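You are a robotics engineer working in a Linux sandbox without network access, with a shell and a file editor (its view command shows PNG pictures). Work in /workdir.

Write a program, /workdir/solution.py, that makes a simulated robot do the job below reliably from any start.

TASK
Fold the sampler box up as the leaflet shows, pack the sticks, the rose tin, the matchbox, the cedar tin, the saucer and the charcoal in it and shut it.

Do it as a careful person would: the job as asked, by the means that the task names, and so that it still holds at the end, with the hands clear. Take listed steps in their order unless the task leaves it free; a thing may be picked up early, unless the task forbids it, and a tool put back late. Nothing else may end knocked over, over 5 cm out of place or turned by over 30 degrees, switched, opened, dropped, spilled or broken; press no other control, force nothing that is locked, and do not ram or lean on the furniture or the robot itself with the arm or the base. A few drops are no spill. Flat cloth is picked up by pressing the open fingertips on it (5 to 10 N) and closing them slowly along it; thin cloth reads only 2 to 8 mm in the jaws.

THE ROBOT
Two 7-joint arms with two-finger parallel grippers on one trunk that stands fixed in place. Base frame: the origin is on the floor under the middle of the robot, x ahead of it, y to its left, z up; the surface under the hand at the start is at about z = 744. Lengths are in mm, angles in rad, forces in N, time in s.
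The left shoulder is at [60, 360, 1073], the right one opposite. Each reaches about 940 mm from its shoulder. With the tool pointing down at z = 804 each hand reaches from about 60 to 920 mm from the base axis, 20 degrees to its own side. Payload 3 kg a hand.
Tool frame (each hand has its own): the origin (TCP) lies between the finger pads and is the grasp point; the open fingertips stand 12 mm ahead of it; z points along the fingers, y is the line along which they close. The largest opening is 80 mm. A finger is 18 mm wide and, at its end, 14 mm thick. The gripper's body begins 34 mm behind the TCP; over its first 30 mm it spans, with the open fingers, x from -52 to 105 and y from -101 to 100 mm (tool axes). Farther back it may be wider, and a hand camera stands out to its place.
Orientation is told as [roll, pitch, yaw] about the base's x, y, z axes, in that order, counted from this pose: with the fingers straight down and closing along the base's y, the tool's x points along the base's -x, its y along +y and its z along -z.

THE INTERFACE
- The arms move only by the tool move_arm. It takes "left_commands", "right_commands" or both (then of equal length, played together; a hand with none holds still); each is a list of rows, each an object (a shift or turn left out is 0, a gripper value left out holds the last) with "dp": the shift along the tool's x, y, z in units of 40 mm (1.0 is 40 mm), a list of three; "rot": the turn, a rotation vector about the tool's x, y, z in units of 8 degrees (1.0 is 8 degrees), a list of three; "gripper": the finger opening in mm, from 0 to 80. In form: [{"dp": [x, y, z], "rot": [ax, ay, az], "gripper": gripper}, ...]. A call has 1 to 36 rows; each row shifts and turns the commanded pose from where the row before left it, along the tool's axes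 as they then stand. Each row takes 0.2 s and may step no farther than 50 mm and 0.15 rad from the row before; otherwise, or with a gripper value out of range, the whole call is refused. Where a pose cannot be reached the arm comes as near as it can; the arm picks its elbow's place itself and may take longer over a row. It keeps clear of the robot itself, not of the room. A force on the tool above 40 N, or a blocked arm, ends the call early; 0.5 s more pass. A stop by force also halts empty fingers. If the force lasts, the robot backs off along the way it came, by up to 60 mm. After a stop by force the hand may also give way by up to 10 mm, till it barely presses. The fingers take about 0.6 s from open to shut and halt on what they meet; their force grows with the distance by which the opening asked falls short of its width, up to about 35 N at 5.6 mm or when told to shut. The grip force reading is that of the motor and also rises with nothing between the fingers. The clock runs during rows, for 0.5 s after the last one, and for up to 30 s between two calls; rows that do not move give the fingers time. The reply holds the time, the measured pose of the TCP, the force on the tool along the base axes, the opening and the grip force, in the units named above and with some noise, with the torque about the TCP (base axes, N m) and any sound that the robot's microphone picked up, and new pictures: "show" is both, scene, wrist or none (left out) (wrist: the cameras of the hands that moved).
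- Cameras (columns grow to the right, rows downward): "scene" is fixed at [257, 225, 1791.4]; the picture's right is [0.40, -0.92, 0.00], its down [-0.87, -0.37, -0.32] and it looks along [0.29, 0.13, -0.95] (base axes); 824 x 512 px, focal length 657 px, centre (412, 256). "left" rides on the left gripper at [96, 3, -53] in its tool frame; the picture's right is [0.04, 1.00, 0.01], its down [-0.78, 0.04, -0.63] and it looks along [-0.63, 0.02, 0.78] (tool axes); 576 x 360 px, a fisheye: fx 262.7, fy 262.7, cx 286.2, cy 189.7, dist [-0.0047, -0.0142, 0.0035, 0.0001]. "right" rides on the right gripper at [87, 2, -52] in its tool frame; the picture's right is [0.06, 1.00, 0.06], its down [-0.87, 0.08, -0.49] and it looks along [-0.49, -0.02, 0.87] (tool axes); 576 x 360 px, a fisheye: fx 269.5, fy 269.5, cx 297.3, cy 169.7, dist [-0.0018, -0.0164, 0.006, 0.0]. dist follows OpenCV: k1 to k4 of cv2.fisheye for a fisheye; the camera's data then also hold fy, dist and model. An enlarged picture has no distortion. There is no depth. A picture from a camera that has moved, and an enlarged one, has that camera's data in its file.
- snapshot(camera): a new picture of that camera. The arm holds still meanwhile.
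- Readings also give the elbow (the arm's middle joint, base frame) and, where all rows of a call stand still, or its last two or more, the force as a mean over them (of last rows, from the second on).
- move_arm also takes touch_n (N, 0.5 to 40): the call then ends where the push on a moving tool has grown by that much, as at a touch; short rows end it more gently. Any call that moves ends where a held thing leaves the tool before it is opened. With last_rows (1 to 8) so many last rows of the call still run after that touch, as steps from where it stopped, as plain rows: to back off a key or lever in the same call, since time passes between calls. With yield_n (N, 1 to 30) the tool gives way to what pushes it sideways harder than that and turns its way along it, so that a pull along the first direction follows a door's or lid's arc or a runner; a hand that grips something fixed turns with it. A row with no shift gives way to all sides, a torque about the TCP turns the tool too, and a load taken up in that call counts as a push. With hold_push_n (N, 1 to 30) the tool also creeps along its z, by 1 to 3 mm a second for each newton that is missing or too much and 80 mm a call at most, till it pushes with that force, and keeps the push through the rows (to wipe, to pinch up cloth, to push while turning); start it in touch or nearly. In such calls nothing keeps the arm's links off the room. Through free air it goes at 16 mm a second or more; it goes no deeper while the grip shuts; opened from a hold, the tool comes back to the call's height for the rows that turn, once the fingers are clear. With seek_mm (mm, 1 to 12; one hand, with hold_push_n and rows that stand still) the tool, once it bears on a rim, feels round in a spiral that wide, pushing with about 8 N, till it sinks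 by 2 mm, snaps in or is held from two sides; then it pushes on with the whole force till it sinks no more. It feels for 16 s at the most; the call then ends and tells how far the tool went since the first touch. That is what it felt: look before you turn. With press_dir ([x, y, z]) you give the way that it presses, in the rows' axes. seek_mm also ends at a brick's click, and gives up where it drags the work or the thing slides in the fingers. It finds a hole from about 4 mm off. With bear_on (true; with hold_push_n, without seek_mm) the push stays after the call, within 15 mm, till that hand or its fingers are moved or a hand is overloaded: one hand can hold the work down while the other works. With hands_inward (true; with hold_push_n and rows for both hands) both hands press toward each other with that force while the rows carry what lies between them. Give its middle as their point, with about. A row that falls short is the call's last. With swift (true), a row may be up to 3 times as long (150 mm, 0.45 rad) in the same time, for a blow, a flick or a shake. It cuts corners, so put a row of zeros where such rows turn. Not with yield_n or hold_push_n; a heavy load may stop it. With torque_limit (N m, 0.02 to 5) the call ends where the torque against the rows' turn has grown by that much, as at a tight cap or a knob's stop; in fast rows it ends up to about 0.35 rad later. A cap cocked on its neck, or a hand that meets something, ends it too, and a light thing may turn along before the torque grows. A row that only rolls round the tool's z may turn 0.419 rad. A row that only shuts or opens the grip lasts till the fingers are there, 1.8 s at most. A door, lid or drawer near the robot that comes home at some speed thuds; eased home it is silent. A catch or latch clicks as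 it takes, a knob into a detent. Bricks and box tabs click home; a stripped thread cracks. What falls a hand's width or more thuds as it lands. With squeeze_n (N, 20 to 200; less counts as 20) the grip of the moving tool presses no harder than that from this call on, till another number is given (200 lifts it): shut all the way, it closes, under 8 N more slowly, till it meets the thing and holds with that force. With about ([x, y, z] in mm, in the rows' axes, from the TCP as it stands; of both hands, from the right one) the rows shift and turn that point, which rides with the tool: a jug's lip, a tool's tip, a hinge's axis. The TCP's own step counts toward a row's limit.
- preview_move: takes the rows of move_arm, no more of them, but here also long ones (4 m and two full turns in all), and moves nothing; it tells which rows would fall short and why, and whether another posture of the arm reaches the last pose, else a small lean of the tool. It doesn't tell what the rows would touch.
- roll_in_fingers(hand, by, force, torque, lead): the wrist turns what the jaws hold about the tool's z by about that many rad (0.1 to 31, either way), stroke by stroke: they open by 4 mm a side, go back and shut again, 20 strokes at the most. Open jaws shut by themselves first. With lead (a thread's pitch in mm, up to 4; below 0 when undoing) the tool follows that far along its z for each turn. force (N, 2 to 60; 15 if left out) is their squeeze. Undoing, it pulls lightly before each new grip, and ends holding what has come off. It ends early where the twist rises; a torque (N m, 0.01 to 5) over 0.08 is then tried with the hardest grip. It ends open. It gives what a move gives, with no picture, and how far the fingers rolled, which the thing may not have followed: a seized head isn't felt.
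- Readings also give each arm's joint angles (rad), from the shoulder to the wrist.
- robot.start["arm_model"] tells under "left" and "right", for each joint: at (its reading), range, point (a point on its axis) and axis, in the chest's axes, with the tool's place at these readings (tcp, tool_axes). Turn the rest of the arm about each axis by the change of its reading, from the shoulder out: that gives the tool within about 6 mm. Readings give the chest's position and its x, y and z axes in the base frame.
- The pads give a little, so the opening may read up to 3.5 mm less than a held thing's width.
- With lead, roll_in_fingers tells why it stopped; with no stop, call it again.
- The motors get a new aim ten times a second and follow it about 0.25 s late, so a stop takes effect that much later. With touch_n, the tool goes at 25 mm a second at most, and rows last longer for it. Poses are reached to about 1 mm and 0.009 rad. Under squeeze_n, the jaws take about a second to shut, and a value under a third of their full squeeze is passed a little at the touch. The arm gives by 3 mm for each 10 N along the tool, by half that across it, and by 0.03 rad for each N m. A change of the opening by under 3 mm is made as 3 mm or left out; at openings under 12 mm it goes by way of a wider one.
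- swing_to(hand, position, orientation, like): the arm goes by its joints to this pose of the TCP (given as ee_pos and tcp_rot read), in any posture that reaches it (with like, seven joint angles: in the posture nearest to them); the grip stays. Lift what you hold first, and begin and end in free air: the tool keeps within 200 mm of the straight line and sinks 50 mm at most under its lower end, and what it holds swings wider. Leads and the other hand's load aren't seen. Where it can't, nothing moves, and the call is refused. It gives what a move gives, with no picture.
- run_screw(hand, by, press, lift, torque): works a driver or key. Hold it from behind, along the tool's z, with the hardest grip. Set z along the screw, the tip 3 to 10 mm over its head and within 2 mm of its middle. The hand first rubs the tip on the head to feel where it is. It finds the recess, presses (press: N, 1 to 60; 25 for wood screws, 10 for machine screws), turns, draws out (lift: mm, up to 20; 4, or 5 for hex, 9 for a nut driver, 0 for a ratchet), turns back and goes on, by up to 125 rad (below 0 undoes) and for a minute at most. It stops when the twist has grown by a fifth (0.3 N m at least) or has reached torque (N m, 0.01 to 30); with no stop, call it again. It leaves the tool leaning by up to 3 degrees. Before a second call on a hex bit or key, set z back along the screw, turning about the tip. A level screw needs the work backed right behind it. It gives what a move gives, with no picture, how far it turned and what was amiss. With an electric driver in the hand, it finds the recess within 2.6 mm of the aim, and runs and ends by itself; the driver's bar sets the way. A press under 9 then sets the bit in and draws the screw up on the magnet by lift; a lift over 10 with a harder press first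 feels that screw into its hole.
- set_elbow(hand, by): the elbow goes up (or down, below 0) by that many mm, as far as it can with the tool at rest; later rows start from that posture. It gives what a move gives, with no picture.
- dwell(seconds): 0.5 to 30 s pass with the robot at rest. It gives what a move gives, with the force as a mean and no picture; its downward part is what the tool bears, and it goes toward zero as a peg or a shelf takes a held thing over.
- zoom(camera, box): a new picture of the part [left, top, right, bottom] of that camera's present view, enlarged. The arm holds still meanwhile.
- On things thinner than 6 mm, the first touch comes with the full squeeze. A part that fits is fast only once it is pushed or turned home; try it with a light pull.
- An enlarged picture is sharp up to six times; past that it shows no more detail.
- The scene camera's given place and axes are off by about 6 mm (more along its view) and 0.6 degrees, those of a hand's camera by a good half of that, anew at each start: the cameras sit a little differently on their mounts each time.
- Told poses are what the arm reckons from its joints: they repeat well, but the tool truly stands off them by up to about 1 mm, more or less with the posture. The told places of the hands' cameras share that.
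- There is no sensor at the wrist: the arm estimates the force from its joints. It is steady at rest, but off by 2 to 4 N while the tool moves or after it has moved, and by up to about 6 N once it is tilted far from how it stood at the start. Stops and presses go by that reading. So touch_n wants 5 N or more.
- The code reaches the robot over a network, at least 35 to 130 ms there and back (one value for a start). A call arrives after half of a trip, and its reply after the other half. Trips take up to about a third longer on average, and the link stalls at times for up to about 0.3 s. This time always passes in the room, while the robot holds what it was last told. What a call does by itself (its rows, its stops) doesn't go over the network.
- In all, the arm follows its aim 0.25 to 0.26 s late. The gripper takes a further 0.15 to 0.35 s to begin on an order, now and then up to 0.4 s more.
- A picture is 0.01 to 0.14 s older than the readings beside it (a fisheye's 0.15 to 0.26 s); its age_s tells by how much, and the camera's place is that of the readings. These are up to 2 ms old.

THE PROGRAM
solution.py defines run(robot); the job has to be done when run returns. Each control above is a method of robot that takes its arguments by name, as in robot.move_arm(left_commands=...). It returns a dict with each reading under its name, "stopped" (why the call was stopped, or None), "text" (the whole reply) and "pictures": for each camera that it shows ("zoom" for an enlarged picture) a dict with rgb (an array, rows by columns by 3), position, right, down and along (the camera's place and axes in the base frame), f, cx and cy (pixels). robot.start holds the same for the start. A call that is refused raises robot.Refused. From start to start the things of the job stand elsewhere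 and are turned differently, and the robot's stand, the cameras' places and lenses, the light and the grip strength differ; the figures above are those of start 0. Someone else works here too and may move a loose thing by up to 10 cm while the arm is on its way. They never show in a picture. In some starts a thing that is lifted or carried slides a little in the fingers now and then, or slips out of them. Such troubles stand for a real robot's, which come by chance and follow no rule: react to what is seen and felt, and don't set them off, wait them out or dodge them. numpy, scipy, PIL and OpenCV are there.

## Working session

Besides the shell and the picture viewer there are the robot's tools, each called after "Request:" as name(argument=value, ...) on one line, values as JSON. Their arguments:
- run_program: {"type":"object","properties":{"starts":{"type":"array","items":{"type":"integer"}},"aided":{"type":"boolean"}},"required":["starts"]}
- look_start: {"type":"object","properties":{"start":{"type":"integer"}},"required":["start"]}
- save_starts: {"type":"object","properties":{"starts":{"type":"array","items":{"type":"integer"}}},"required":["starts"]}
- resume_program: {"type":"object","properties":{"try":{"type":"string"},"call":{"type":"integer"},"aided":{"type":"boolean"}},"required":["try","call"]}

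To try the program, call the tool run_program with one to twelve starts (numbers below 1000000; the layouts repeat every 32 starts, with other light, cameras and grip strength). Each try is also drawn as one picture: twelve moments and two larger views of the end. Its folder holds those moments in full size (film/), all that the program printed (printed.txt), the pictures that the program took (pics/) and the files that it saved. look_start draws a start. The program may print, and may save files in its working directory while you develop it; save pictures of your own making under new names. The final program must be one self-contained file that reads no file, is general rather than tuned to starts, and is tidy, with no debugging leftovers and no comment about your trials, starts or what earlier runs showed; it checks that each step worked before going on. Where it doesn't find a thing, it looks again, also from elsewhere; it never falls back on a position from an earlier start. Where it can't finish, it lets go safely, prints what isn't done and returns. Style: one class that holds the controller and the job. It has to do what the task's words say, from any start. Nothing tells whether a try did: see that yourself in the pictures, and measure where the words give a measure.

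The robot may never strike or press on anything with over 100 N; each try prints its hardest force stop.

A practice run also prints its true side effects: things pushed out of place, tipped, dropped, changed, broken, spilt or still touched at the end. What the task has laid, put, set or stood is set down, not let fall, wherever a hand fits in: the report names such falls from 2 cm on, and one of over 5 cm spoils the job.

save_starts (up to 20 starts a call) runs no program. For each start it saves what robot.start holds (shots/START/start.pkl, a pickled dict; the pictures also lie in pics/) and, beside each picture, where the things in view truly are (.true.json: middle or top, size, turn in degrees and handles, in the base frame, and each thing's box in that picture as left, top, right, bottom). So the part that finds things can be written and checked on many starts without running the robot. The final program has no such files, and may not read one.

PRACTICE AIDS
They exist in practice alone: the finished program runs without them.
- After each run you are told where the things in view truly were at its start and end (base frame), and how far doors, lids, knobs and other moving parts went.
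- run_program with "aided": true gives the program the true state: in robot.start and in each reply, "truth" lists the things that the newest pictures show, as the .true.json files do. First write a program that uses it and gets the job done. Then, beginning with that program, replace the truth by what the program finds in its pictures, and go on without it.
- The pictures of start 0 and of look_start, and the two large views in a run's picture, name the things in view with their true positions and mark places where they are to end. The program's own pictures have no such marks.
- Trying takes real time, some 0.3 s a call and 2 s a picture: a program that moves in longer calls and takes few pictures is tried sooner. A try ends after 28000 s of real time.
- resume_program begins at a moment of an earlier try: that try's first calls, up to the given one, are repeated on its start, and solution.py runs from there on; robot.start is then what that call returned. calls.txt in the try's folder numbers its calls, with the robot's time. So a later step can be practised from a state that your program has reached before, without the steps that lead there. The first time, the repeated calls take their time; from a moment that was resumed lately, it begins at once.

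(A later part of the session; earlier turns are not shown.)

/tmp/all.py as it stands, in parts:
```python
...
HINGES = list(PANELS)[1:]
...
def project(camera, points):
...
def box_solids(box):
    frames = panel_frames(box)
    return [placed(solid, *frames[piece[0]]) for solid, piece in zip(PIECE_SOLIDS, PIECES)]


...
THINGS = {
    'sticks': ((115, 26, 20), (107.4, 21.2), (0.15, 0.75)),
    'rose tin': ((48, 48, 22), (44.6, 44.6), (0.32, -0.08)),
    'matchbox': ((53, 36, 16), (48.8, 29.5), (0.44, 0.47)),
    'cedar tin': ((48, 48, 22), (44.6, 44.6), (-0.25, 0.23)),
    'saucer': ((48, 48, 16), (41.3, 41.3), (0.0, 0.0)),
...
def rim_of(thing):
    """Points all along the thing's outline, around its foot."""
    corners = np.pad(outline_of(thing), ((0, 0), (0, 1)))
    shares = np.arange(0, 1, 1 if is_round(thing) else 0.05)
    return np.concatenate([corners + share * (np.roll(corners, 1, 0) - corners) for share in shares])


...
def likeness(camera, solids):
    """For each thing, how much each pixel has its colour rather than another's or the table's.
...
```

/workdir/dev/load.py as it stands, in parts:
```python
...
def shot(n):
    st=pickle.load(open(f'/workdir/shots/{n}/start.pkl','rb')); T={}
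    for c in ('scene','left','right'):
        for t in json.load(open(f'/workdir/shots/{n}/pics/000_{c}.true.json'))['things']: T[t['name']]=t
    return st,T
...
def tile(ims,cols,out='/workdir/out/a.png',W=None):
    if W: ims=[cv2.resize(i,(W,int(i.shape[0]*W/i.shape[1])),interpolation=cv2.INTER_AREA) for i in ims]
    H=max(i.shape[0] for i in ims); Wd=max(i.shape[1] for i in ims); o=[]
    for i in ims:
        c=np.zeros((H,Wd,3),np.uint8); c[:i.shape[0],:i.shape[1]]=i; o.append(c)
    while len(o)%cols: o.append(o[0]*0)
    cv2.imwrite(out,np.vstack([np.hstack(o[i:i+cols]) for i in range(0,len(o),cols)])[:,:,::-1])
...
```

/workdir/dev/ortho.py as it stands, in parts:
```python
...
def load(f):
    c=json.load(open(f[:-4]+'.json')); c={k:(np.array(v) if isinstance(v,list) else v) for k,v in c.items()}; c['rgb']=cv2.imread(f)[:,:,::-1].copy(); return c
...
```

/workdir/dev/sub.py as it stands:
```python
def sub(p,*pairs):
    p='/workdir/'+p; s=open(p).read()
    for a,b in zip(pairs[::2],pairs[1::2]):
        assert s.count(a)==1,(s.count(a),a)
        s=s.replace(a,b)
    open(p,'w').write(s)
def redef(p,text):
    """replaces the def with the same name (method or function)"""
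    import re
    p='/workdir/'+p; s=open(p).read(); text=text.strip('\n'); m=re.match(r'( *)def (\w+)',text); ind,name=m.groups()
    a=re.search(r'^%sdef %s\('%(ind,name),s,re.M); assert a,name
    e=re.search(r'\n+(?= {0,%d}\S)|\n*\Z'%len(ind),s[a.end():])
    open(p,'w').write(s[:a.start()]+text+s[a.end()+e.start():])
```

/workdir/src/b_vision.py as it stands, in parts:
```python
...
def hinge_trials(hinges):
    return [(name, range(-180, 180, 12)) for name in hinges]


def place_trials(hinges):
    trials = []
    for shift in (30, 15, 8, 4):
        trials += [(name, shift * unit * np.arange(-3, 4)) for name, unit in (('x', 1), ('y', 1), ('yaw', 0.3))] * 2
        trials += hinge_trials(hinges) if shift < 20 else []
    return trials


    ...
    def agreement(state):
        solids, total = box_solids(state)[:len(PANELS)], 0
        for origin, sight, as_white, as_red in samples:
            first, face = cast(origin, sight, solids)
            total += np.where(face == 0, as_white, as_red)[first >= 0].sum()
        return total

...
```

```bash
cd /workdir; cat dev/load.py | head -40; ls runs/082_start4 | tr '\n' ' ' | cut -c1-1500; grep -v '^    m' runs/082_start4/log.txt | sed -n '/pack_sticks/,$p' | cut -c1-200
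```

```text
import glob, pickle, json, time, sys, os
_s=''.join(open(_f).read() for _f in sorted(glob.glob('/workdir/src/*.py'))); open('/tmp/all.py','w').write(_s); exec(compile(_s,'/tmp/all.py','exec'))
np.set_printoptions(suppress=True, precision=1, linewidth=200)
def shot(n):
    st=pickle.load(open(f'/workdir/shots/{n}/start.pkl','rb')); T={}
    for c in ('scene','left','right'):
        for t in json.load(open(f'/workdir/shots/{n}/pics/000_{c}.true.json'))['things']: T[t['name']]=t
    return st,T
def loadpic(f):
    c=json.load(open(f[:-4]+'.json')); c={k:(np.array(v) if isinstance(v,list) else v) for k,v in c.items()}; c['rgb']=cv2.imread(f)[:,:,::-1].copy(); return c
def truebox(T):
    b=T['sampler box']; return flat_box(b['centre'][0],b['centre'][1],(b['centre'][2]-1.5+b['foot_top_z'][0]+b['foot_top_z'][1]-3)/3,b['yaw'])
def tile(ims,cols,out='/workdir/out/a.png',W=None):
    if W: ims=[cv2.resize(i,(W,int(i.shape[0]*W/i.shape[1])),interpolation=cv2.INTER_AREA) for i in ims]
    H=max(i.shape[0] for i in ims); Wd=max(i.shape[1] for i in ims); o=[]
    for i in ims:
        c=np.zeros((H,Wd,3),np.uint8); c[:i.shape[0],:i.shape[1]]=i; o.append(c)
    while len(o)%cols: o.append(o[0]*0)
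    cv2.imwrite(out,np.vstack([np.hstack(o[i:i+cols]) for i in range(0,len(o),cols)])[:,:,::-1])
def mkview(c,name,box,blockers=()):
    white=palette_of(c,box,list(blockers),[vec(0,.03),vec(.12,.28)])
    return dict(c,name=name,materials=materials(c['rgb'],white),brightness=c['rgb'][...,1:].astype(np.float32).mean(2),blockers=list(blockers))
def draw(view,box,err,k=2):
    cam=corrected(view,err); im=cv2.resize(view['rgb'],None,fx=k,fy=k,interpolation=cv2.INTER_CUBIC)
    ids,px,nr,kind=expected_edges(cam,box,view['blockers']); off=seek_edges(view,px,nr,kind,np.full(len(px),3.))
    for p,o,q in zip(px,off,kind): cv2.circle(im,tuple(np.int32(((p+.5)*k-.5)*16).tolist()),24,((0,255,0) if not q else (0,255,255)) if abs(o)<2 else (0,0,255),-1,shift=4)
    return im
at036.pkl at054.pkl at334.pkl at355.pkl at359.pkl at363.pkl at367.pkl at382.pkl at386.pkl at390.pkl at394.pkl at409.pkl at413.pkl at417.pkl at421.pkl at436.pkl at440.pkl at444.pkl at448.pkl calls.txt film film.png fit023.jpg fit076.jpg fit086.jpg fit097.jpg fit107.jpg fit110.jpg fit117.jpg fit127.jpg fit130.jpg fit138.jpg fit144.jpg fit147.jpg fit153.jpg fit157.jpg fit166.jpg fit173.jpg fit189.jpg fit198.jpg fit210.jpg fit215.jpg fit220.jpg fit225.jpg fit231.jpg fit240.jpg fit244.jpg fit251.jpg fit255.jpg fit261.jpg fit274.jpg fit280.jpg fit293.jpg fit299.jpg fit310.jpg fit316.jpg fit321.jpg fit350.jpg fit370.jpg fit378.jpg fit397.jpg fit405.jpg fit424.jpg fit432.jpg fit451.jpg fit454.jpg held042.pkl held044.pkl held060.pkl held062.pkl held340.pkl held342.pkl log.txt look023.pkl look076.pkl look086.pkl look097.pkl look107.pkl look110.pkl look117.pkl look127.pkl look130.pkl look138.pkl look144.pkl look147.pkl look153.pkl look157.pkl look166.pkl look173.pkl look189.pkl look198.pkl look210.pkl look215.pkl look220.pkl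 look225.pkl look231.pkl look240.pkl look244.pkl look251.pkl look255.pkl look261.pkl look274.pkl look280.pkl look293.pkl look299.pkl look310.pkl look316.pkl look321.pkl look350.pkl look370.pkl look378.pkl look397.pkl look405.pkl look424.pkl look432.pkl look451.pkl look454.pkl packed351.pkl pics printed.txt solution.py spot033.pkl spot331.pkl states.pkl 
== pack_sticks MARK 322 610s
  S #331 sti[0.6 -0.3 -0.7]y-0 ros[1.0 -0.1 -0.7] mat[0.0 1.5 -0.7]y-0 ced[0.4 1.4 -0.7] sau[0.2 0.4 0.3] cha[0.6 1.0 -0.7]y0
  A #334 r sti[0.3 -0.2 -0.7]y-0 mv0
  H #340 [0.0 -0.0 0.0] sti[0.2 -0.5 -0.1]y-0 w25.1
  H #342 [0.0 -0.0 0.0] sti[-0.1 -0.6 0.2]y0 w25.1
  L #350 pack:13 0.93 mv[0 1 0] err[-0.3 -0.4 -0.2] y0.3 BW=-0
  P #351 sti[0.5 -0.2 -0.7]y0
== pack_rose_tin MARK 352 638s
  A #355 r ros[-18.3 -5.4 -0.7] mv20
  A #359 r ros[0.4 0.1 -0.7] mv19
  A #363 r ros[-18.0 -5.8 -0.7] mv19
  A #367 r ros[0.7 -0.0 -0.7] mv20
!! SETBACK the rose tin is not where it was seen [('pack', 1739), ('carry', 1668)]
  L #370 setback  err[-0.3 -0.4 -0.2] y0.3
  L #378 review:7 0.89 mv[-0 -1 0] err[-0.1 0.5 -0.2] y0.3
  A #382 r ros[-19.5 -3.4 -0.7] mv20
  A #386 r ros[-0.0 -0.3 -0.7] mv20
  A #390 r ros[-19.1 -3.2 -0.7] mv19
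  A #394 r ros[0.6 -0.1 -0.7] mv20
!! SETBACK the rose tin is not where it was seen [('pack', 1739), ('carry', 1668)]
  L #397 setback  err[-0.1 0.5 -0.2] y0.3
  L #405 review:7 0.90 mv[0 0 -0] err[-0.2 0.4 -0.2] y0.3
  A #409 r ros[-18.4 -5.8 -0.7] mv20
  A #413 r ros[0.3 -0.0 -0.7] mv20
  A #417 r ros[-18.6 -5.4 -0.7] mv20
  A #421 r ros[0.6 -0.1 -0.7] mv20
!! SETBACK the rose tin is not where it was seen [('pack', 1739), ('carry', 1668)]
  L #424 setback  err[-0.2 0.4 -0.2] y0.3
  L #432 review:7 0.89 mv[-0 -0 -0] err[-0.0 0.5 -0.2] y0.3
  A #436 r ros[-18.2 -7.3 -0.7] mv20
  A #440 r ros[0.9 0.1 -0.7] mv20
  A #444 r ros[-18.2 -5.8 -0.7] mv20
  A #448 r ros[0.3 0.3 -0.7] mv20
!! SETBACK the rose tin is not where it was seen [('pack', 1739), ('carry', 1668)]
  L #451 setback  err[-0.0 0.5 -0.2] y0.3
!! FAIL RuntimeError('dev stop') [('attempt', 1847), ('report', 1973)]
  ! q left [-2.405, 1.079, 1.97, 2.62, -0.991, 1.326, 0.243]
  ! q right [-0.225, 1.14, 0.737, 1.23, -1.121, 0.73, -2.33]
  L #454 fail  err[-0.0 0.5 -0.2] y0.3
```

```bash
cd /workdir; dev/py <<'E'
from load import *
ims=[]
for n in (355,359):
    d=pickle.load(open('/workdir/runs/082_start4/at%d.pkl'%n,'rb')); c=d['view']
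    L=likeness(c,c['blockers']+box_solids(d['box']))['rose tin']
    im=c['rgb'].copy(); t=d['thing']
    for p in project(c,t['foot']+rim_of(t)+(0,0,22)): cv2.circle(im,tuple(np.int32(p).tolist()),1,(0,255,0),-1)
    g=np.uint8(np.nan_to_num(L,nan=.3)*255); ims+=[im,np.dstack([g,g,g])]
tile(ims,2)
E
```

```text
(no output)
```

View /workdir/out/a.png

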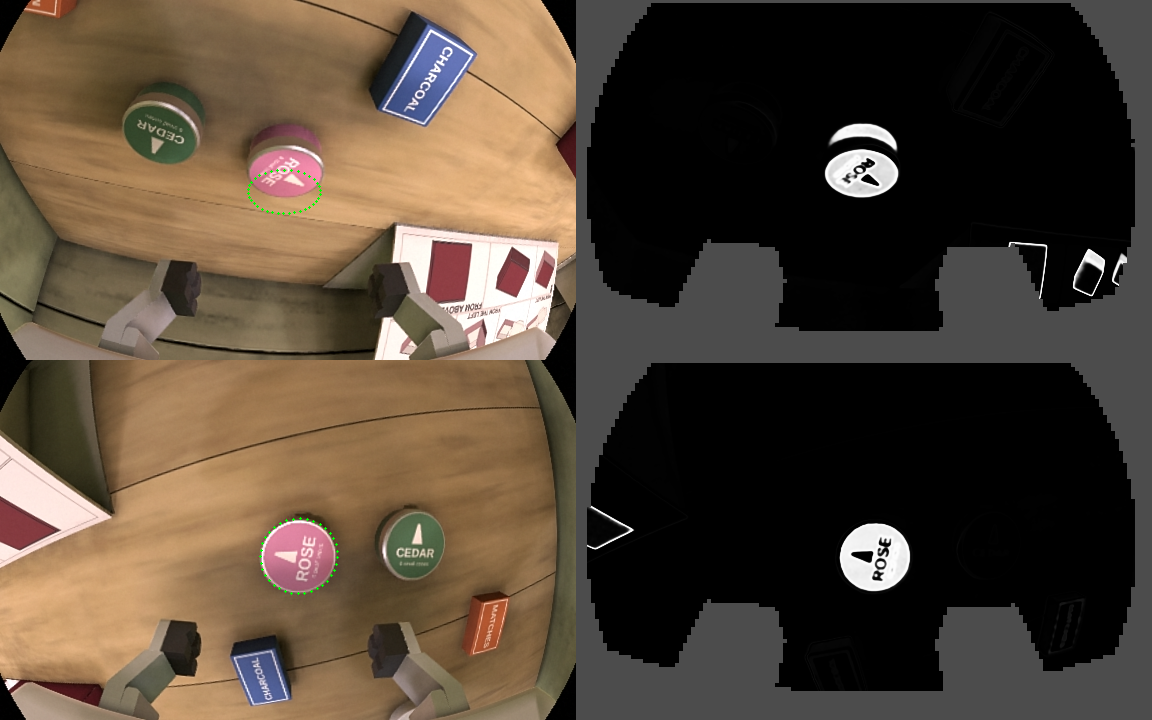

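```bash
cd /workdir; grep -l -E "slipped" runs/*/log.txt; for f in $(grep -l -E "slipped" runs/0[78]*/log.txt); do echo "## $f"; grep -B5 -A3 "SETBACK.*slipped" $f | cut -c1-250; done | head -90; echo; grep -h "  H #" runs/08[12]*/log.txt | awk '{gsub(/[\[\]]/," "); if ($3*$3+$4*$4+$5*$5>2) print}' | head -40
```

```text
runs/077_start21/log.txt
runs/081_start13/log.txt
runs/082_start10/log.txt
## runs/077_start21/log.txt
    m #415 carry:15 r[346 -380 7] F[1 -0 1] w75.8 c755
    m #416 carry:17 r[346 -380 7] F[1 -0 1] w50.9 c755
    m #418 carry:22 r[347 -380 40] F[-0 2 1] w50.9 c754
  H #419 [0.0 0.0 0.0] cha[0.0 -1.4 0.4]y-0 w50.9
    m #420 carry:24 r[117 -314 39] F[1 -0 1] w26.2 c705
!! SETBACK something slipped out of the fingers [('pack_things', 1708), ('pack', 1907), ('pack', 1699)]
  L #423 setback  err[1.3 -1.6 -0.6] y-0.1
!! FAIL RuntimeError('dev stop') [('attempt', 1804), ('let_go', 1904)]
  ! q left [-2.498, 1.004, 2.025, 2.667, -0.918, 1.251, 0.192]
## runs/081_start13/log.txt
    m #410 carry:16 r[61 -361 4] F[-1 -1 -0] w71.5 c644
    m #411 carry:18 r[61 -361 4] F[-2 -1 -1] w48.0 c644
    m #413 carry:23 r[61 -361 39] F[-1 -2 -2] w48.0 c639
  H #414 [0.0 0.0 0.0] ced[0.3 -0.2 -0.7] w48.0
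    m #415 carry:25 r[22 -135 69] F[-1 -3 0] w30.0 c443
!! SETBACK something slipped out of the fingers [('pack', 1728), ('carry', 1671), ('go', 923), ('move', 893)]
  L #418 setback  err[0.8 -0.2 -0.5] y0.2
    m #419 let_go:6 r[22 -135 22] F[-0 -2 1] w0.0 c449
    m #420 let_go:7 r[22 -135 22] F[-0 -2 0] w6.0 c450
## runs/082_start10/log.txt
  A #361 r ced[0.1 -0.3 -0.3] mv1
    m #362 carry:15 r[237 -394 29] F[-0 2 1] w72.4 c750
    m #363 carry:16 r[238 -395 4] F[-0 1 2] w72.4 c752
    m #364 carry:18 r[238 -395 4] F[-0 1 1] w47.5 c752
    m #366 carry:23 r[237 -394 38] F[1 0 -1] w41.6 c749
!! SETBACK something slipped out of the fingers [('pack', 1738), ('carry', 1679), ('go', 937), ('move', 907)]
  L #369 setback  err[0.1 -1.0 -0.8] y0.3
    m #370 let_go:6 r[238 -394 22] F[0 1 1] w0.0 c750
    m #371 let_go:7 r[238 -394 22] F[0 1 1] w6.0 c750
--
  A #451 r cha[-0.0 0.5 -0.3]y0 mv2
    m #452 carry:15 r[146 -325 29] F[1 1 1] w57.9 c736
    m #453 carry:16 r[147 -325 4] F[1 1 1] w57.9 c742
    m #454 carry:18 r[147 -325 5] F[1 0 1] w33.0 c742
    m #456 carry:23 r[146 -325 39] F[1 -0 -0] w26.4 c731
!! SETBACK something slipped out of the fingers [('pack', 1738), ('carry', 1679), ('go', 937), ('move', 907)]
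  L #459 setback  err[0.7 0.1 -0.8] y0.4
    m #460 let_go:6 r[146 -326 20] F[1 1 1] w0.0 c737
    m #461 let_go:7 r[146 -326 20] F[1 1 0] w6.0 c738

  H #385  -0.9 0.8 -0.8  mat 0.3 -0.4 -0.1 y-0 w35.4
  H #300  0.4 -0.0 -1.4  sti -0.2 -0.2 0.2 y-0 w25.1
```

```bash
cd /workdir; sed -n '/pack_sticks/,$p' runs/082_start11/log.txt | cut -c1-200 | grep -v '^    m' | head -12;  sed -n '/pack_rose/,$p' runs/082_start5/log.txt | cut -c1-220 | head -24; cat dev/fits | head -30
```

```text
== pack_sticks MARK 346 668s
  S #355 sti[-5.2 -1.5 -0.4]y-1 ros[-1.0 -0.7 -0.4] mat[0.6 1.5 -0.4]y-1 ced[-1.7 1.5 -0.4] sau[-1.7 1.6 -0.4] cha[-1.0 -2.4 -0.4]y-0
  A #358 r sti[0.6 -0.5 -0.4]y0 mv6
  H #364 [0.0 0.0 0.0] sti[0.8 -0.1 -0.4]y0 w25.0
  H #366 [0.0 0.0 0.0] sti[0.6 -0.4 -0.2]y-0 w25.0
  L #374 pack:13 0.91 mv[-1 2 -0] err[0.1 -1.2 0.1] y-0.1
  P #375 sti[0.9 -0.1 -0.4]y-0
== pack_rose_tin MARK 376 701s
!! SETBACK no hand can bring the rose tin into the box [('pack', 1741)]
  L #379 setback  err[0.1 -1.2 0.1] y-0.1
  L #387 review:7 0.82 mv[0 -1 0] err[-0.0 -0.1 0.1] y-0.2
!! SETBACK no hand can bring the rose tin into the box [('pack', 1741)]
== pack_rose_tin MARK 327 595s
    m #329 reach_for:22 r[256 -305 99] F[-0 0 1] w29.1 c614
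    m #329 travel r[256 -305 99] F[-0 0 1] w29.1 [0.3 1.0 -0.3 1.2 0.8 0.7 2.0] [362 -304 1183]
    m #330 reach_for:23 r[256 -306 89] F[1 -1 2] w72.0 c614
  A #331 r ros[-0.4 -1.2 -0.2] mv3
    m #332 carry:15 r[288 -283 32] F[1 -1 3] w72.0 c624
    m #333 carry:16 r[288 -282 7] F[1 -2 0] w72.0 c625
    m #334 carry:18 r[288 -282 7] F[1 -2 0] w47.6 c625
    m #336 carry:23 r[287 -282 41] F[1 -1 2] w47.6 c623
  H #337 [-0.0 -0.0 0.0] ros[-1.0 -0.7 0.6] w47.6
    m #338 carry:25 r[125 -199 41] F[1 -1 2] w47.6 c571
  H #339 [-0.0 -0.0 0.0] ros[-1.7 -1.2 0.0] w47.6
    m #340 set_down:3 r[125 -199 38] F[0 -1 6] w47.6 c572
    m #341 set_down:4 r[126 -198 38] F[-1 -2 4] w47.6 c571
!! SETBACK the rose tin does not come down in its place [('pack', 1739), ('carry', 1682), ('set_down', 1691)]
  L #344 setback  err[35.9 -81.1 0.3] y-23.8
    m #345 let_go:6 r[125 -199 37] F[0 -2 2] w47.6 c572
    m #346 let_go:7 r[125 -198 38] F[0 -2 2] w53.6 c572
    m #347 let_go:9 r[110 -210 78] F[1 -1 3] w53.6 c576
    m #348 review:5 l[-102 575 258] F[1 3 -0] w79.5 c577
    m #349 travel l[-20 230 270] F[2 2 1] w79.5 [-1.3 1.0 1.8 2.3 -0.9 1.4 -0.4] [206 575 1271]
    m #350 review:5 r[110 -208 260] F[0 -0 2] w53.6 c283
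    m #351 travel r[-20 -110 270] F[-0 -3 -0] w53.6 [-0.5 0.1 1.0 2.1 -0.1 1.0 -1.2] [173 -345 1379]
    m #352 review:6 l[-20 230 270] F[2 2 1] w79.5 r[-20 -110 270] F[-0 -3 0] w79.6 c219
#!/bin/bash
# fits RUN(or -) cols width n1 n2 ... ; n may be 96l / 96r
cd /workdir; D=$1; [ "$D" = - ] && D=$(ls runs | tail -1); shift
python3 - $D "$@" <<'E'
import sys,cv2,numpy as np,glob
D,cols,W=sys.argv[1],int(sys.argv[2]),int(sys.argv[3]); ims=[]
for a in sys.argv[4:] or [f[-7:-4] for f in sorted(glob.glob(f'runs/{D}/fit*.jpg'))]:
    d=D
    if ':' in a: d,a=a.split(':')
    im=cv2.imread('runs/%s/fit%03d.jpg'%(d,int(a.rstrip('lrs')))); p=[im[:,k:k+576] for k in range(0,im.shape[1],576)]
    ims+=[p[min('lrs'.index(a[-1]),len(p)-1)]] if a[-1] in 'lrs' else p
ims=[cv2.resize(i,(W,W*360//576),interpolation=cv2.INTER_AREA) for i in ims]
while len(ims)%cols: ims.append(ims[0]*0)
cv2.imwrite('out/a.png',np.vstack([np.hstack(ims[i:i+cols]) for i in range(0,len(ims),cols)]))
E
```

Request:
save_starts(starts=[32,43,69,1003])

```text
shots/32: start.pkl, pics/000_scene.true.json, pics/000_right.true.json, pics/000_left.true.json
shots/43: start.pkl, pics/000_scene.true.json, pics/000_right.true.json, pics/000_left.true.json
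shots/69: start.pkl, pics/000_scene.true.json, pics/000_right.true.json, pics/000_left.true.json
shots/1003: start.pkl, pics/000_scene.true.json, pics/000_right.true.json, pics/000_left.true.json
```

```bash
cd /workdir; dev/py <<'E'
from load import *
for n in (0,32,11,43,1003,5,69):
    st,T=shot(n); print(n,[(k[:3],T[k]['centre'],T[k]['yaw'],T[k]['size']) for k in ('sampler box','sticks','rose tin')])
S=set()
for f in glob.glob('/workdir/shots/*'):
    st,T=shot(int(f.split('/')[-1])); S|={(k,tuple(T[k]['size']),T[k]['tilt']) for k in THINGS}
print(sorted(S))
E
dev/fits 082_start5 3 576 344
```

```text
0 [('sam', [468.0, 395.0, 745.0], 27.0, [173.0, 173.0, 3.0]), ('sti', [680.0, 168.0, 754.0], 29.0, [115.0, 26.0, 20.0]), ('ros', [628.0, 216.0, 755.0], 141.0, [48.0, 48.0, 22.0])]
32 [('sam', [468.0, 395.0, 745.0], 27.0, [173.0, 173.0, 3.0]), ('sti', [680.0, 169.0, 754.0], 29.0, [115.0, 26.0, 20.0]), ('ros', [628.0, 216.0, 755.0], 141.0, [48.0, 48.0, 22.0])]
11 [('sam', [621.0, -12.0, 734.0], -3.0, [173.0, 173.0, 3.0]), ('sti', [783.0, -223.0, 742.0], -158.0, [115.0, 26.0, 20.0]), ('ros', [922.0, -255.0, 743.0], 74.0, [48.0, 48.0, 22.0])]
43 [('sam', [621.0, -12.0, 734.0], -3.0, [173.0, 173.0, 3.0]), ('sti', [783.0, -223.0, 742.0], -158.0, [115.0, 26.0, 20.0]), ('ros', [922.0, -255.0, 743.0], 74.0, [48.0, 48.0, 22.0])]
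1003 [('sam', [621.0, -12.0, 734.0], -3.0, [173.0, 173.0, 3.0]), ('sti', [783.0, -223.0, 742.0], -158.0, [115.0, 26.0, 20.0]), ('ros', [922.0, -255.0, 743.0], 74.0, [48.0, 48.0, 22.0])]
5 [('sam', [628.0, -4.0, 745.0], 7.0, [173.0, 173.0, 3.0]), ('sti', [615.0, -410.0, 753.0], 106.0, [115.0, 26.0, 20.0]), ('ros', [890.0, -255.0, 754.0], 114.0, [48.0, 48.0, 22.0])]
69 [('sam', [628.0, -4.0, 745.0], 7.0, [173.0, 173.0, 3.0]), ('sti', [615.0, -410.0, 753.0], 106.0, [115.0, 26.0, 20.0]), ('ros', [890.0, -255.0, 754.0], 114.0, [48.0, 48.0, 22.0])]
[('cedar tin', (48.0, 48.0, 22.0), 0), ('charcoal', (52.0, 34.0, 20.0), 0), ('matchbox', (53.0, 36.0, 16.0), 0), ('rose tin', (48.0, 48.0, 22.0), 0), ('saucer', (48.0, 48.0, 16.0), 0), ('sticks', (115.0, 26.0, 20.0), 0)]
```

View /workdir/out/a.png

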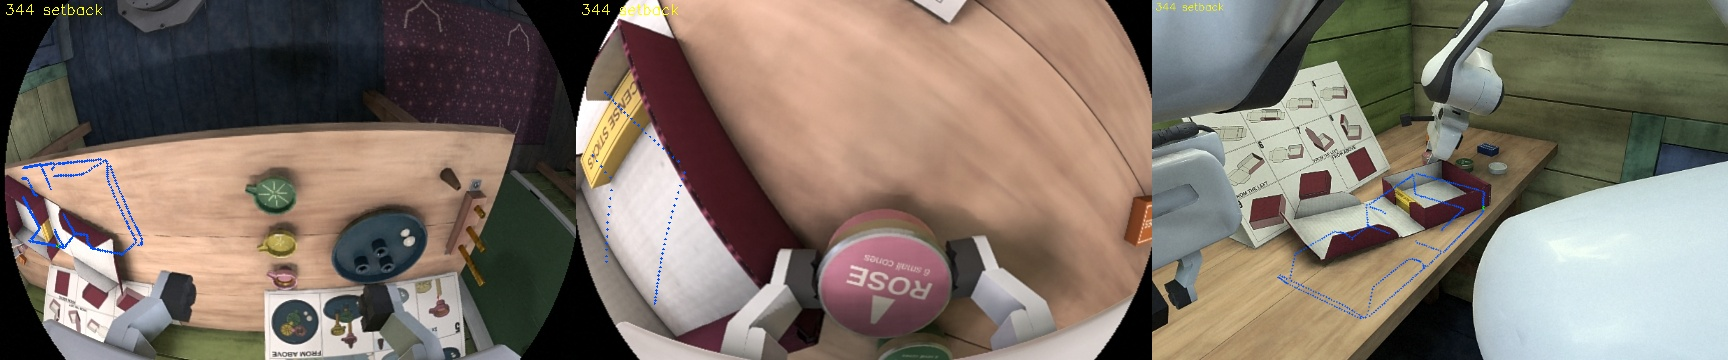

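```bash
cd /workdir; sed -n '/pack_sticks/,/pack_rose/p' runs/082_start5/log.txt | tail -8 | cut -c1-150; sed -n '325,341p' runs/082_start5/calls.txt | cut -c1-100; dev/py <<'E'
from load import *
for f in ('packed326','at331','held337','held339'):
    d=pickle.load(open('/workdir/runs/082_start5/%s.pkl'%f,'rb')); print(f,{k:v.get('centre') for k,v in d['truth'].items() if k in ('sampler box','sticks','sampler box front wall')})
E
for f in runs/08[12]*/log.txt; do awk -v f=$f '/^==/{s=$2} /^  A #/{ m=$NF; sub("mv","",m); if (m+0>13) print f,s,$0} /not between|met something|gone from/{print f,s,substr($0,1,100)} /^  L #/{ if (match($0,/mv\[[^]]*\]/)) {split(substr($0,RSTART+3,RLENGTH-4),a," "); if (a[1]^2+a[2]^2>200) print f,s,substr($0,1,100)}}' $f; done | grep -v start4/ | sed 's/runs.//; s/.log.txt//'
```

```text
    m #320 set_down:6 r[-3 62 10] F[-0 -1 1] w25.1 c394
    m #321 set_down:7 r[-3 63 8] F[-1 -1 2] w25.1 c393
    m #322 set_down:8 r[-3 63 8] F[0 -1 1] w29.1 c393
    m #323 set_down:9 r[-2 62 33] F[-2 -1 1] w29.1 c388
    m #324 set_down:10 r[-3 63 103] F[0 -2 0] w29.1 c380
  L #325 pack:13 0.91 mv[-1 1 -0] err[0.5 -0.6 0.3] y0.2 BW=1
  P #326 sti[-0.3 0.1 -0.2]y0
== pack_rose_tin MARK 327 595s
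325 459.8 s snapshot
326 459.9 s snapshot
327 461.0 s dwell
328 467.4 s swing_to
329 468.5 s move_arm
330 470.0 s move_arm
331 470.0 s snapshot
332 471.2 s move_arm
333 473.0 s move_arm
334 475.7 s move_arm
335 475.8 s snapshot
336 477.1 s move_arm
337 477.2 s snapshot
338 480.3 s move_arm
339 480.3 s snapshot
340 481.3 s move_arm
341 482.4 s move_arm
packed326 {'sampler box front wall': [582.0, -96.0, 770.0], 'sampler box': [571.0, -10.0, 745.0], 'sticks': [560.0, 52.0, 756.0]}
at331 {'sampler box front wall': [616.0, -197.0, 770.0], 'sampler box': [633.0, -112.0, 745.0], 'sticks': [672.0, -50.0, 756.0]}
held337 {'sampler box front wall': [616.0, -197.0, 770.0], 'sampler box': [633.0, -112.0, 745.0], 'sticks': [672.0, -50.0, 756.0]}
held339 {'sampler box front wall': [593.0, -169.0, 770.0], 'sampler box': [617.0, -85.0, 745.0], 'sticks': [662.0, -29.0, 756.0]}
081_start13 raise_near_side   L #85 review:7 0.92 mv[28 12 6] err[0.1 -0.2 -0.5] y-0.3 NS=34 NWg=3(0) FWg=3?
081_start22 clear_space !! SETBACK the charcoal is not between the fingers [('clear_space', 1716), ('carry', 1664), ('close_
081_start22 raise_near_side   L #96 review:7 0.92 mv[28 12 6] err[-0.2 -0.0 -0.2] y-0.2 lid=3(0) NS=34 NBE=-4? NWg=3? FWg=3(1)
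081_start8 clear_space !! SETBACK the rose tin is not between the fingers [('clear_space', 1716), ('carry', 1664), ('close_
082_start0 clear_space   A #33 r ros[-5.1 -14.5 -0.3] mv16
082_start5 pack_rose_tin   L #354 review:7 0.16 mv[3 87 0] err[30.4 -166.3 0.3] y-25.1 BW=42? lid=-31? flap=45? NWg=99(90) FB
082_start5 pack_rose_tin   L #359 review:7 0.18 mv[1 52 1] err[26.4 -218.4 0.3] y-25.7 BW=49(2) lid=-42? flap=39? NWg=102? FB
```

```bash
cd /workdir; cat src/b_vision.py; cat dev/t_look.py
```

```text
# ---------------------------------------------------------------------------------------------
# Cameras
# ---------------------------------------------------------------------------------------------

def camera_axes(camera):
    return np.array([camera['right'], camera['down'], camera['along']], float).T


def fisheye(camera, angle):
    k = camera['dist']
    return angle * (1 + k[0] * angle ** 2 + k[1] * angle ** 4 + k[2] * angle ** 6 + k[3] * angle ** 8)


def project(camera, points):
    local = (points - camera['position']) @ camera_axes(camera)
    if camera.get('model') == 'fisheye':
        radius = np.maximum(np.linalg.norm(local[..., :2], axis=-1), 1e-9)
        scale = fisheye(camera, np.minimum(np.arctan2(radius, local[..., 2]), 1.5)) / radius
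    else:
        scale = 1 / np.maximum(local[..., 2], 1.0)
    focal = vec(camera['f'], camera.get('fy', camera['f']))
    return vec(camera['cx'], camera['cy']) - 0.5 + focal * local[..., :2] * scale[..., None]


def rays(camera, pixels):
    flat = (pixels + 0.5 - vec(camera['cx'], camera['cy'])) / vec(camera['f'], camera.get('fy', camera['f']))
    radius = np.maximum(np.linalg.norm(flat, axis=-1, keepdims=True), 1e-9)
    angle = np.arctan(radius)
    if camera.get('model') == 'fisheye':
        angle = radius.copy()
        for _ in range(4):
            angle -= fisheye(camera, angle) - radius
    return np.concatenate([flat / radius * np.sin(angle), np.cos(angle)], -1) @ camera_axes(camera).T


def sample(image, pixels):
    """Bilinear lookup at a two-dimensional array of pixels; NaN outside the picture."""
    pixels = np.clip(pixels, -9, 9999).astype(np.float32)
    return cv2.remap(image, pixels[..., 0], pixels[..., 1], cv2.INTER_LINEAR, borderValue=(np.nan,) * 3)


def log_colour(rgb, blur=0.7):
    return np.log(cv2.GaussianBlur(rgb.astype(np.float32), (0, 0), blur) + 8)


def find_blank(camera, height):
    """Best match (score, box state) for the flat blank's outline anywhere in front of the robot."""
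    cell = 3.0
    xs, ys = np.arange(100, 1100, cell), np.arange(-650, 1000, cell)
    grid = np.stack([*np.meshgrid(xs, ys), np.full((len(ys), len(xs)), height)], -1)
    colour = log_colour(camera['rgb'])
    pale = cv2.GaussianBlur(sample(2 * colour[..., 2] - colour[..., 0], project(camera, grid)), (0, 0), 1.0)
    slope = np.nan_to_num(np.stack([cv2.Sobel(pale, -1, 1, 0), cv2.Sobel(pale, -1, 0, 1)], -1) / 8)
    slope = cv2.GaussianBlur(slope / (np.linalg.norm(slope, axis=-1, keepdims=True) + 0.1), (0, 0), 1.0)
    best = (0.0, None)
    middle, half = vec(0, 75), 100
    for yaw in np.arange(-60, 76, 1.5):
        axes = rz(yaw)[:2, :2]
        shape = np.zeros((2 * half + 1, 2 * half + 1), np.float32)
        for panel in PANELS.values():
            cv2.fillPoly(shape, [np.int32(16 * ((panel[3] - middle) @ axes.T / cell + half))], 1.0, shift=4)
        shape = cv2.morphologyEx(shape, cv2.MORPH_CLOSE, np.ones((3, 3)))
        outline = np.stack([cv2.Sobel(shape, -1, 1, 0), cv2.Sobel(shape, -1, 0, 1)], -1)
        scores = cv2.matchTemplate(slope, outline / np.linalg.norm(outline, axis=-1).sum(), cv2.TM_CCORR)
        _, score, _, (column, row) = cv2.minMaxLoc(scores)
        if score > best[0]:
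            best = score, flat_box(*(vec(xs[column + half], ys[row + half]) - axes @ middle), height, yaw)
    return best


def corrected(camera, error):
    """The camera shifted by error[:3] and turned by error[3:], both in its own axes."""
    axes = camera_axes(camera)
    right, down, along = (axes @ rotation(np.radians(error[3:]))).T
    return dict(camera, position=camera['position'] + axes @ error[:3], right=right, down=down, along=along)


def tint_of(colour):
    """Red over green and green over blue, in logarithms: the same in light and in shade."""
    return colour[..., :2] - colour[..., 1:]


def ramp(value, low, high):
    return np.clip((value - low) / (high - low), 0, 1)


def on_level(camera, pixels, height):
    """The points at this height that the pixels show."""
    sight = rays(camera, pixels)
    return camera['position'] + sight * (height - camera['position'][2]) / np.minimum(sight[..., 2:], -1e-3)


def box_solids(box):
    frames = panel_frames(box)
    return [placed(solid, *frames[piece[0]]) for solid, piece in zip(PIECE_SOLIDS, PIECES)]


def pixel_grid(camera, spacing):
    """Evenly spread pixels, short of the lens's dark rim, and their rays."""
    height, width = camera['rgb'].shape[:2]
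    pixels = np.stack(np.meshgrid(np.arange(4, width, spacing), np.arange(4, height, spacing)), -1).reshape(-1, 2)
    sight = rays(camera, pixels)
    inside = sight @ camera['along'] > cos(56)
    return pixels[inside], sight[inside]


def palette_of(camera, box, blockers, palette):
    """The tints of the card's white and of the table in this picture, where it shows enough of them."""
    pixels, sight = pixel_grid(camera, 10)
    first, face = cast(camera['position'], sight, box_solids(box) + blockers)
    origin, axes = panel_frames(box)['floor']
    x, y, _ = ((on_level(camera, pixels, box['z']) - origin) @ axes).T
    white = (first >= 0) & (first < len(PANELS)) & (face == 0)
    wood = (first < 0) & (x > -55) & (x < 150) & (y > -330) & (y < 420)
    tint = tint_of(log_colour(camera['rgb'], 1.5))[pixels[:, 1], pixels[:, 0]]
    return [np.median(tint[mask], 0) if mask.sum() >= 25 else old for mask, old in zip((white, wood), palette)]


def materials(rgb, palette):
    """How much each pixel looks like the card's white inside, its red outside, and the table."""
    white, wood = palette
    colour = log_colour(rgb)
    tint = tint_of(colour) - white
    warmth = tint @ (wood - white) / max((wood - white) @ (wood - white), 0.015)
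    lit = ramp(colour[..., 1], math.log(45), math.log(70))
    red = ramp(tint[..., 0] - 0.35 * tint[..., 1], 0.22, 0.42)
    return np.stack([lit * (1 - red) * np.clip(1 - warmth, 0, 1.1), red,
                     lit * (1 - red) * ramp(warmth, 0.3, 0.7)], -1).astype(np.float32)


def hinge_trials(hinges):
    return [(name, range(-180, 180, 12)) for name in hinges]


def place_trials(hinges):
    trials = []
    for shift in (30, 15, 8, 4):
        trials += [(name, shift * unit * np.arange(-3, 4)) for name, unit in (('x', 1), ('y', 1), ('yaw', 0.3))] * 2
        trials += hinge_trials(hinges) if shift < 20 else []
    return trials


def search_box(cameras, box, trials):
    """Coarse search for the box state whose white and red areas match the pictures best.

    trials lists, one after the other, a part of the state and the changes to try for it.
    """
    samples = []
    for camera in cameras:
        pixels, sight = pixel_grid(camera, 8)
        free = cast(camera['position'], sight, camera['blockers'])[0] < 0
        white, red, _ = cv2.blur(camera['materials'], (5, 5))[pixels[free, 1], pixels[free, 0]].T
        samples.append((camera['position'], sight[free], 2 * white + red - 1, 2 * red + white - 1))

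    def agreement(state):
        solids, total = box_solids(state)[:len(PANELS)], 0
        for origin, sight, as_white, as_red in samples:
            first, face = cast(origin, sight, solids)
            total += np.where(face == 0, as_white, as_red)[first >= 0].sum()
        return total

    for name, changes in trials:
        states = [dict(box, **{name: box[name] + change}) for change in changes
                  if name not in HINGES or -12 < box[name] + change < 180 or not change]
        box = max(states, key=lambda state: agreement(state) - 0.5 * min(abs(state[name] - box[name]), 70))
    return box


def expected_edges(camera, box, blockers):
    """Edge samples at which white or red should end in this picture.

    Gives their numbers, pixels, normals (out of that colour) and materials (0 white, 1 red).
    """
    points, directions = edges_at(box)
    pixels = project(camera, points)
    tangents = project(camera, points + directions) - pixels
    lengths = np.linalg.norm(tangents, axis=1)
    height, width = camera['rgb'].shape[:2]
    sight = points - camera['position']
    distance = np.linalg.norm(sight, axis=1)
    ids = np.flatnonzero((pixels > 6).all(1) & (pixels < (width - 6, height - 6)).all(1)
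                         & (sight @ camera['along'] > cos(60) * distance) & (lengths * distance > 0.3 * camera['f']))
    pixels, normals = pixels[ids], tangents[ids, ::-1] * (1, -1) / lengths[ids, None]
    probes = pixels[:, None] + vec(-3, -0.3, 0.3, 3)[:, None] * normals[:, None]
    first, face = (a.reshape(-1, 4) for a in cast(camera['position'], rays(camera, probes).reshape(-1, 3),
                                                  box_solids(box) + blockers))
    card = np.isin(first, [k for k, piece in enumerate(PIECES) if piece[4]])
    visible = (first[:, 1:3] == EDGE_PIECES[ids, None]).any(1) & (first < len(PIECES)).all(1)
    found = []
    for material, shown in enumerate((card & (face == 0), card & (face > 0))):
        for sign, pattern in ((1, (1, 1, 0, 0)), (-1, (0, 0, 1, 1))):
            keep = visible & (shown == pattern).all(1)
            found.append((ids[keep], pixels[keep], sign * normals[keep], np.full(keep.sum(), material)))
    return [np.concatenate(column) for column in zip(*found)]


def seek_edges(view, pixels, normals, kinds, reach):
    """How far along its normal each expected edge really is, in pixels; NaN where it isn't found."""
    if not len(pixels):
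        return np.zeros(0)
    steps = np.arange(-math.ceil(reach.max()) - 4, math.ceil(reach.max()) + 5)
    line = pixels[:, None] + steps[:, None] * normals[:, None]
    rows = np.arange(len(pixels))
    shown = sample(view['materials'], line)[rows, :, kinds]
    inside = (shown[:, 1:-7] + shown[:, 2:-6] + shown[:, 3:-5]) / 3
    outside = (shown[:, 5:-3] + shown[:, 6:-2] + shown[:, 7:-1]) / 3
    offsets = steps[4:-4] / reach[:, None]
    contrast = np.nan_to_num(inside - outside) * (abs(offsets) <= 1)
    coarse = (contrast * (1 - 0.3 * offsets ** 2)).argmax(1)
    brightness = np.nan_to_num(sample(view['brightness'], line)) * np.where(kinds, -1, 1)[:, None]
    near = coarse[:, None] + np.arange(2, 6)
    fall = np.maximum(brightness[rows[:, None], near] - brightness[rows[:, None], near + 1], 0.5) ** 2
    fine = (fall * (steps[near] + 0.5)).sum(1) / fall.sum(1)
    return np.where(contrast[rows, coarse] > 0.45, fine, np.nan)


def fit_box(views, box, slack, errors, camera_slack=None, reaches=(14, 9, 6, 4, 2.5, 2)):
    """Adjusts the box state, and the errors of the cameras in camera_slack, to the views.

    slack tells how far each named part of the state may be off. Returns the state, the errors
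    and the share of the expected edges that were found.
    """
    camera_slack = camera_slack or {}
    names = list(slack)
    spread = np.concatenate([[slack[name] for name in names], *camera_slack.values()])

    def unpack(change):
        state = dict(box, **{name: box[name] + step for name, step in zip(names, change)})
        steps = dict(zip(camera_slack, change[len(names):].reshape(-1, 6)))
        return state, {name: error + steps.get(name, 0) for name, error in errors.items()}

    def misses(change, matches):
        state, mounts = unpack(change)
        return np.concatenate([((project(corrected(view, mounts[view['name']]), edges_at(state, ids)[0]) - goals)
                                * normals).sum(1) / unit for view, ids, goals, normals, unit in matches])

    change = np.zeros(len(spread))
    prior = np.diag(spread ** -2.0)
    for reach in reaches:
        state, mounts = unpack(change)
        matches, expected = [], 0
        for view in views:
            camera = corrected(view, mounts[view['name']])
            ids, pixels, normals, kinds = expected_edges(camera, state, view['blockers'])
            unit = np.maximum(camera['f'] / np.linalg.norm(edges_at(state, ids)[0] - camera['position'], axis=1), 1.0)
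            offsets = seek_edges(view, pixels, normals, kinds, reach * unit)
            keep = np.isfinite(offsets)
            matches.append((view, ids[keep], (pixels + offsets[:, None] * normals)[keep], normals[keep], unit[keep]))
            expected += len(ids)
        miss = misses(change, matches)
        slopes = np.stack([(misses(change + 0.01 * step, matches) - miss) / 0.01 for step in np.eye(len(change))], 1)
        for _ in range(6):
            weights = 0.5 / (1 + (miss / (0.3 * reach)) ** 2)
            stiffness = slopes.T @ (weights[:, None] * slopes) + prior
            step = -np.linalg.solve(stiffness, slopes.T @ (weights * miss) + prior @ change)
            change, miss = change + step, miss + slopes @ step
    return *unpack(change), (abs(miss) < 1.2).sum() / max(expected, 30)


def find_table_edge(cameras, box):
    """The table's near edge: a point on it, and the yaw of the way from it across the table."""
    origin, axes = panel_frames(box)['floor']
    across, along = np.meshgrid(np.arange(-300, -40, 2.0), np.arange(-450, 520, 8.0))
    best = (0.0, None, None)
    for skew in np.arange(-45, 45.1, 0.5):
        points = np.stack([across, along, 0 * across], -1) @ rz(skew).T
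        covered = (abs(points[..., 0]) < 143) & (points[..., 1] > -200) & (points[..., 1] < 347)
        score = 0
        for camera in cameras:
            wood = sample(camera['materials'], project(camera, origin + points @ axes.T))[..., 2]
            wood[covered] = np.nan
            score = score + np.nansum(wood[:, 24:] * wood[:, 14:-10] * (1 - wood[:, 10:-14]) * (1 - wood[:, :-24]), 0)
        if score.max() > best[0]:
            best = score.max(), origin + axes @ rz(skew) @ vec(across[0, score.argmax() + 12], 0, 0), box['yaw'] + skew
    return best


# replays saved looks through BoxJob.look: args = run globs ; env W=1 gives wrong expectations, A=1 prints all
from load import *
exec(open('/workdir/dev/hook.py').read().split('class Counted')[0])
def job_of(L):
    b,k=L['before']; j=BoxJob.__new__(BoxJob); j.box=dict(flat_box(0,0,0,0),**b); j.errors=L['errors']; j.edge=L['edge']; j.loose=[n for n in HINGES if n!='wall top' and not (b['wall top']+b['inner wall']>176 and 'inner wall' not in (k.get('expect') or {}) and ('front' in n or 'inner' in n or 'side' in n))]
    if 'inner wall' in (k.get('expect') or {}) and 'front wall' in k['expect'] : k=dict(k,expect=dict(k['expect'],**({'front wall':77,'wall top':29} if k['expect']['wall top']==16 else {})))
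    V={v['name']:dict(v,materials=materials(v['rgb'],v['palette']),brightness=v['rgb'][...,1:].mean(2,dtype=np.float32)) for v in L['views']}
    j.view=lambda n:V[n]
    return j,list(V),dict(k)
def one(f):
    L=pickle.load(open(f,'rb'))
    if not L['before'] or len(L['views'])>2: return None
    j,hands,k=job_of(L); t0=time.time(); ex=k.get('expect') or {}
    if os.environ.get('W'):
        if not ex: return None
        n=list(ex)[0]; r=np.random.default_rng(int(f[-7:-4])); k['expect']=ex=dict(ex,**{n:float(np.clip(ex[n]+r.choice([-50,-35,35,50]),0,175))})
    share=j.look(*hands,**k); b=j.box
    T=L['truth']; o=[]
    if 'sampler box' in T:
        t=T['sampler box']; e=vec(*t['centre'])[:2]-(b['x'],b['y'])
        if np.linalg.norm(e)>2.5 or abs(t['yaw']-b['yaw'])>1.2: o.append('err%s y%.1f'%(f1(e),t['yaw']-b['yaw']))
    for n in HINGES if k.get('widely') else ex:
        t=T.get('sampler box '+TN.get(n,n),{}).get('now')
        if t is not None and abs(t-b[n])>6: o.append('%s=%.0f(%.0f)e%.0f'%(SH[n],b[n],t,ex.get(n,-1)))
    return time.time()-t0,('%s %s %.2f '%(f.split('/')[-2],f[-7:-4],share)+' '.join(o) if o or os.environ.get('A') else '')
if __name__=='__main__':
    from multiprocessing import Pool
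    R=[r for r in Pool(2).imap(one,[f for a in sys.argv[1:] for f in sorted(glob.glob('/workdir/runs/'+a+('' if 'look' in a else '/look*')+'.pkl'))]) if r]
    for t,l in R:
        if l: print(l)
    print(len(R),'looks',sum(bool(l) for t,l in R),'bad; time mean %.1f max %.1f'%(np.mean([t for t,l in R]),max(t for t,l in R)))
```

```bash
cd /workdir; dev/py <<'E'
from sub import *
redef('src/b_vision.py','''def hinge_trials(hinges):
    return [[{name: change} for change in range(-180, 180, 12)] for name in hinges]
''')
redef('src/b_vision.py','''def place_trials(hinges):
    trials = []
    for step, count in ((36, 4), (15, 2), (8, 2), (4, 1)):
        trials += [[dict(x=step * x, y=step * y, yaw=0.35 * step * yaw) for x, y, yaw in product(range(-count, count + 1), repeat=3)]]
        trials += hinge_trials(hinges) if step < 20 else []
    return trials
''')
sub('src/b_vision.py',"trials lists, one after the other, a part of the state and the changes to try for it.","Each entry of trials is a list of changes, of which the best is kept.",
"""    for name, changes in trials:
        states = [dict(box, **{name: box[name] + change}) for change in changes
                  if name not in HINGES or -12 < box[name] + change < 180 or not change]
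        box = max(states, key=lambda state: agreement(state) - 0.5 * min(abs(state[name] - box[name]), 70))
    return box
""","""    def changed(change):
        return dict(box, **{name: box[name] + step for name, step in change.items()})

    def merit(change):
        if any(name in HINGES and step and not -12 < box[name] + step < 180 for name, step in change.items()):
            return -np.inf
        return agreement(changed(change)) - 0.5 * min(sum(map(abs, change.values())), 70)

    for changes in trials:
        box = changed(max(changes, key=merit))
    return box
""")
E
cd dev; F=$(grep -H 'review:' ../runs/0[678]*/log.txt | awk '/  L #/{split($1,a,"/"); n=$3; sub("#","",n); printf "%s/look%03d\n",a[3],n}' | while read f; do [ -f ../runs/$f.pkl ] && echo $f; done | tail -32); A=1 OMP_NUM_THREADS=1 python3 t_look.py $F
```

```text
082_start0 265 0.94 WT=90(70)e-1 IW=90(108)e-1
082_start10 039 0.91 
082_start10 379 0.87 
082_start10 469 0.86 
082_start11 077 0.92 
082_start11 295 0.78 NWg=2(90)e-1
082_start11 387 0.82 
082_start12 058 0.86 
082_start15 076 0.92 
082_start15 113 0.84 
082_start15 138 0.84 
082_start2 061 0.91 
082_start2 445 0.87 
082_start22 059 0.89 
082_start22 107 0.85 
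082_start22 132 0.82 
082_start22 157 0.82 
082_start4 076 0.95 
082_start4 378 0.89 
082_start4 405 0.90 
082_start4 432 0.89 
082_start5 061 0.98 
082_start5 354 0.08 err[42.6 -80.7] y-27.7
082_start5 359 0.17 err[63.2 -246.2] y-24.7 BW=58(2)e-1 FBE=153(89)e-1
082_start5 381 0.18 err[58.7 -207.1] y-26.5 BW=46(2)e-1 NWg=103(90)e-1 FBE=151(89)e-1
082_start5 386 0.17 err[58.1 -204.1] y-26.9 BW=44(2)e-1 NWg=102(90)e-1 FBE=150(89)e-1
082_start5 408 0.16 err[57.6 -202.1] y-26.9 BW=44(2)e-1 NWg=101(90)e-1 FBE=148(89)e-1
082_start5 413 0.14 err[57.5 -200.6] y-26.9 BW=44(2)e-1 NWg=101(90)e-1 FBE=147(89)e-1
082_start6 042 0.89 
082_start7 094 0.91 
082_start9 039 0.88 
082_start9 088 0.83 
32 looks 32 bad; time mean 3.3 max 3.9
```

```bash
cd /workdir; dev/py <<'E'
from load import *
for r in sorted(glob.glob('/workdir/runs/08[12]*'))[::2]:
    P={'left':[],'right':[]}
    for f in sorted(glob.glob(r+'/look*.pkl')):
        for v in pickle.load(open(f,'rb'))['views']:
            if v['name'] in P: P[v['name']].append(np.ravel(v['palette']))
    print(r[-10:],*['%s med %s lo %s hi %s'%(h[0],*[(100*x).round().astype(int).tolist() for x in (np.median(p,0),np.percentile(p,3,0)-np.median(p,0),np.percentile(p,97,0)-np.median(p,0))]) for h,p in P.items()])
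E
dev/fits 082_start11 2 576 295
```

```text
081_start1 l med [0, -2, 17, 10] lo [-2, -1, -1, -2] hi [1, 3, 1, 1] r med [5, -1, 21, 14] lo [-2, -1, -1, -1] hi [3, 21, 1, 2]
81_start14 l med [-5, 1, 17, 24] lo [-2, -1, -2, -4] hi [2, 2, 1, 1] r med [2, -6, 22, 16] lo [-3, -1, -2, -2] hi [2, 21, 1, 2]
081_start3 l med [-1, 12, 3, 41] lo [-1, -1, -1, -5] hi [2, 3, 1, 2] r med [-5, 0, -3, 35] lo [-2, -1, -1, -5] hi [6, 19, 1, 4]
082_start0 l med [-1, 9, 17, 29] lo [-3, -2, -1, -2] hi [1, 1, 0, 1] r med [5, 5, 21, 31] lo [-1, -1, -1, -3] hi [1, 4, 3, 3]
82_start11 l med [4, 7, 20, 52] lo [-3, -2, -1, -6] hi [1, 2, 1, 2] r med [6, 4, 23, 52] lo [-6, -3, -2, -6] hi [3, 4, 1, 5]
82_start15 l med [3, 0, 16, 20] lo [-1, -1, -1, -2] hi [1, 2, 1, 1] r med [-3, 11, 9, 26] lo [-1, -1, 0, -1] hi [2, 4, 2, 2]
82_start22 l med [0, 2, 14, 18] lo [-1, 0, -2, -4] hi [1, 2, 1, 1] r med [0, 10, 11, 23] lo [-1, -3, 0, 0] hi [1, 2, 3, 3]
082_start5 l med [2, 2, 21, 18] lo [-3, -1, -1, -1] hi [18, 15, 1, 1] r med [4, 0, 21, 16] lo [-2, -1, -17, -16] hi [16, 14, 2, 1]
082_start7 l med [5, -7, 11, 31] lo [-1, -1, -1, -8] hi [0, 1, 0, 1] r med [-1, -3, 5, 41] lo [-1, -1, -1, -7] hi [3, 21, 0, 2]
```

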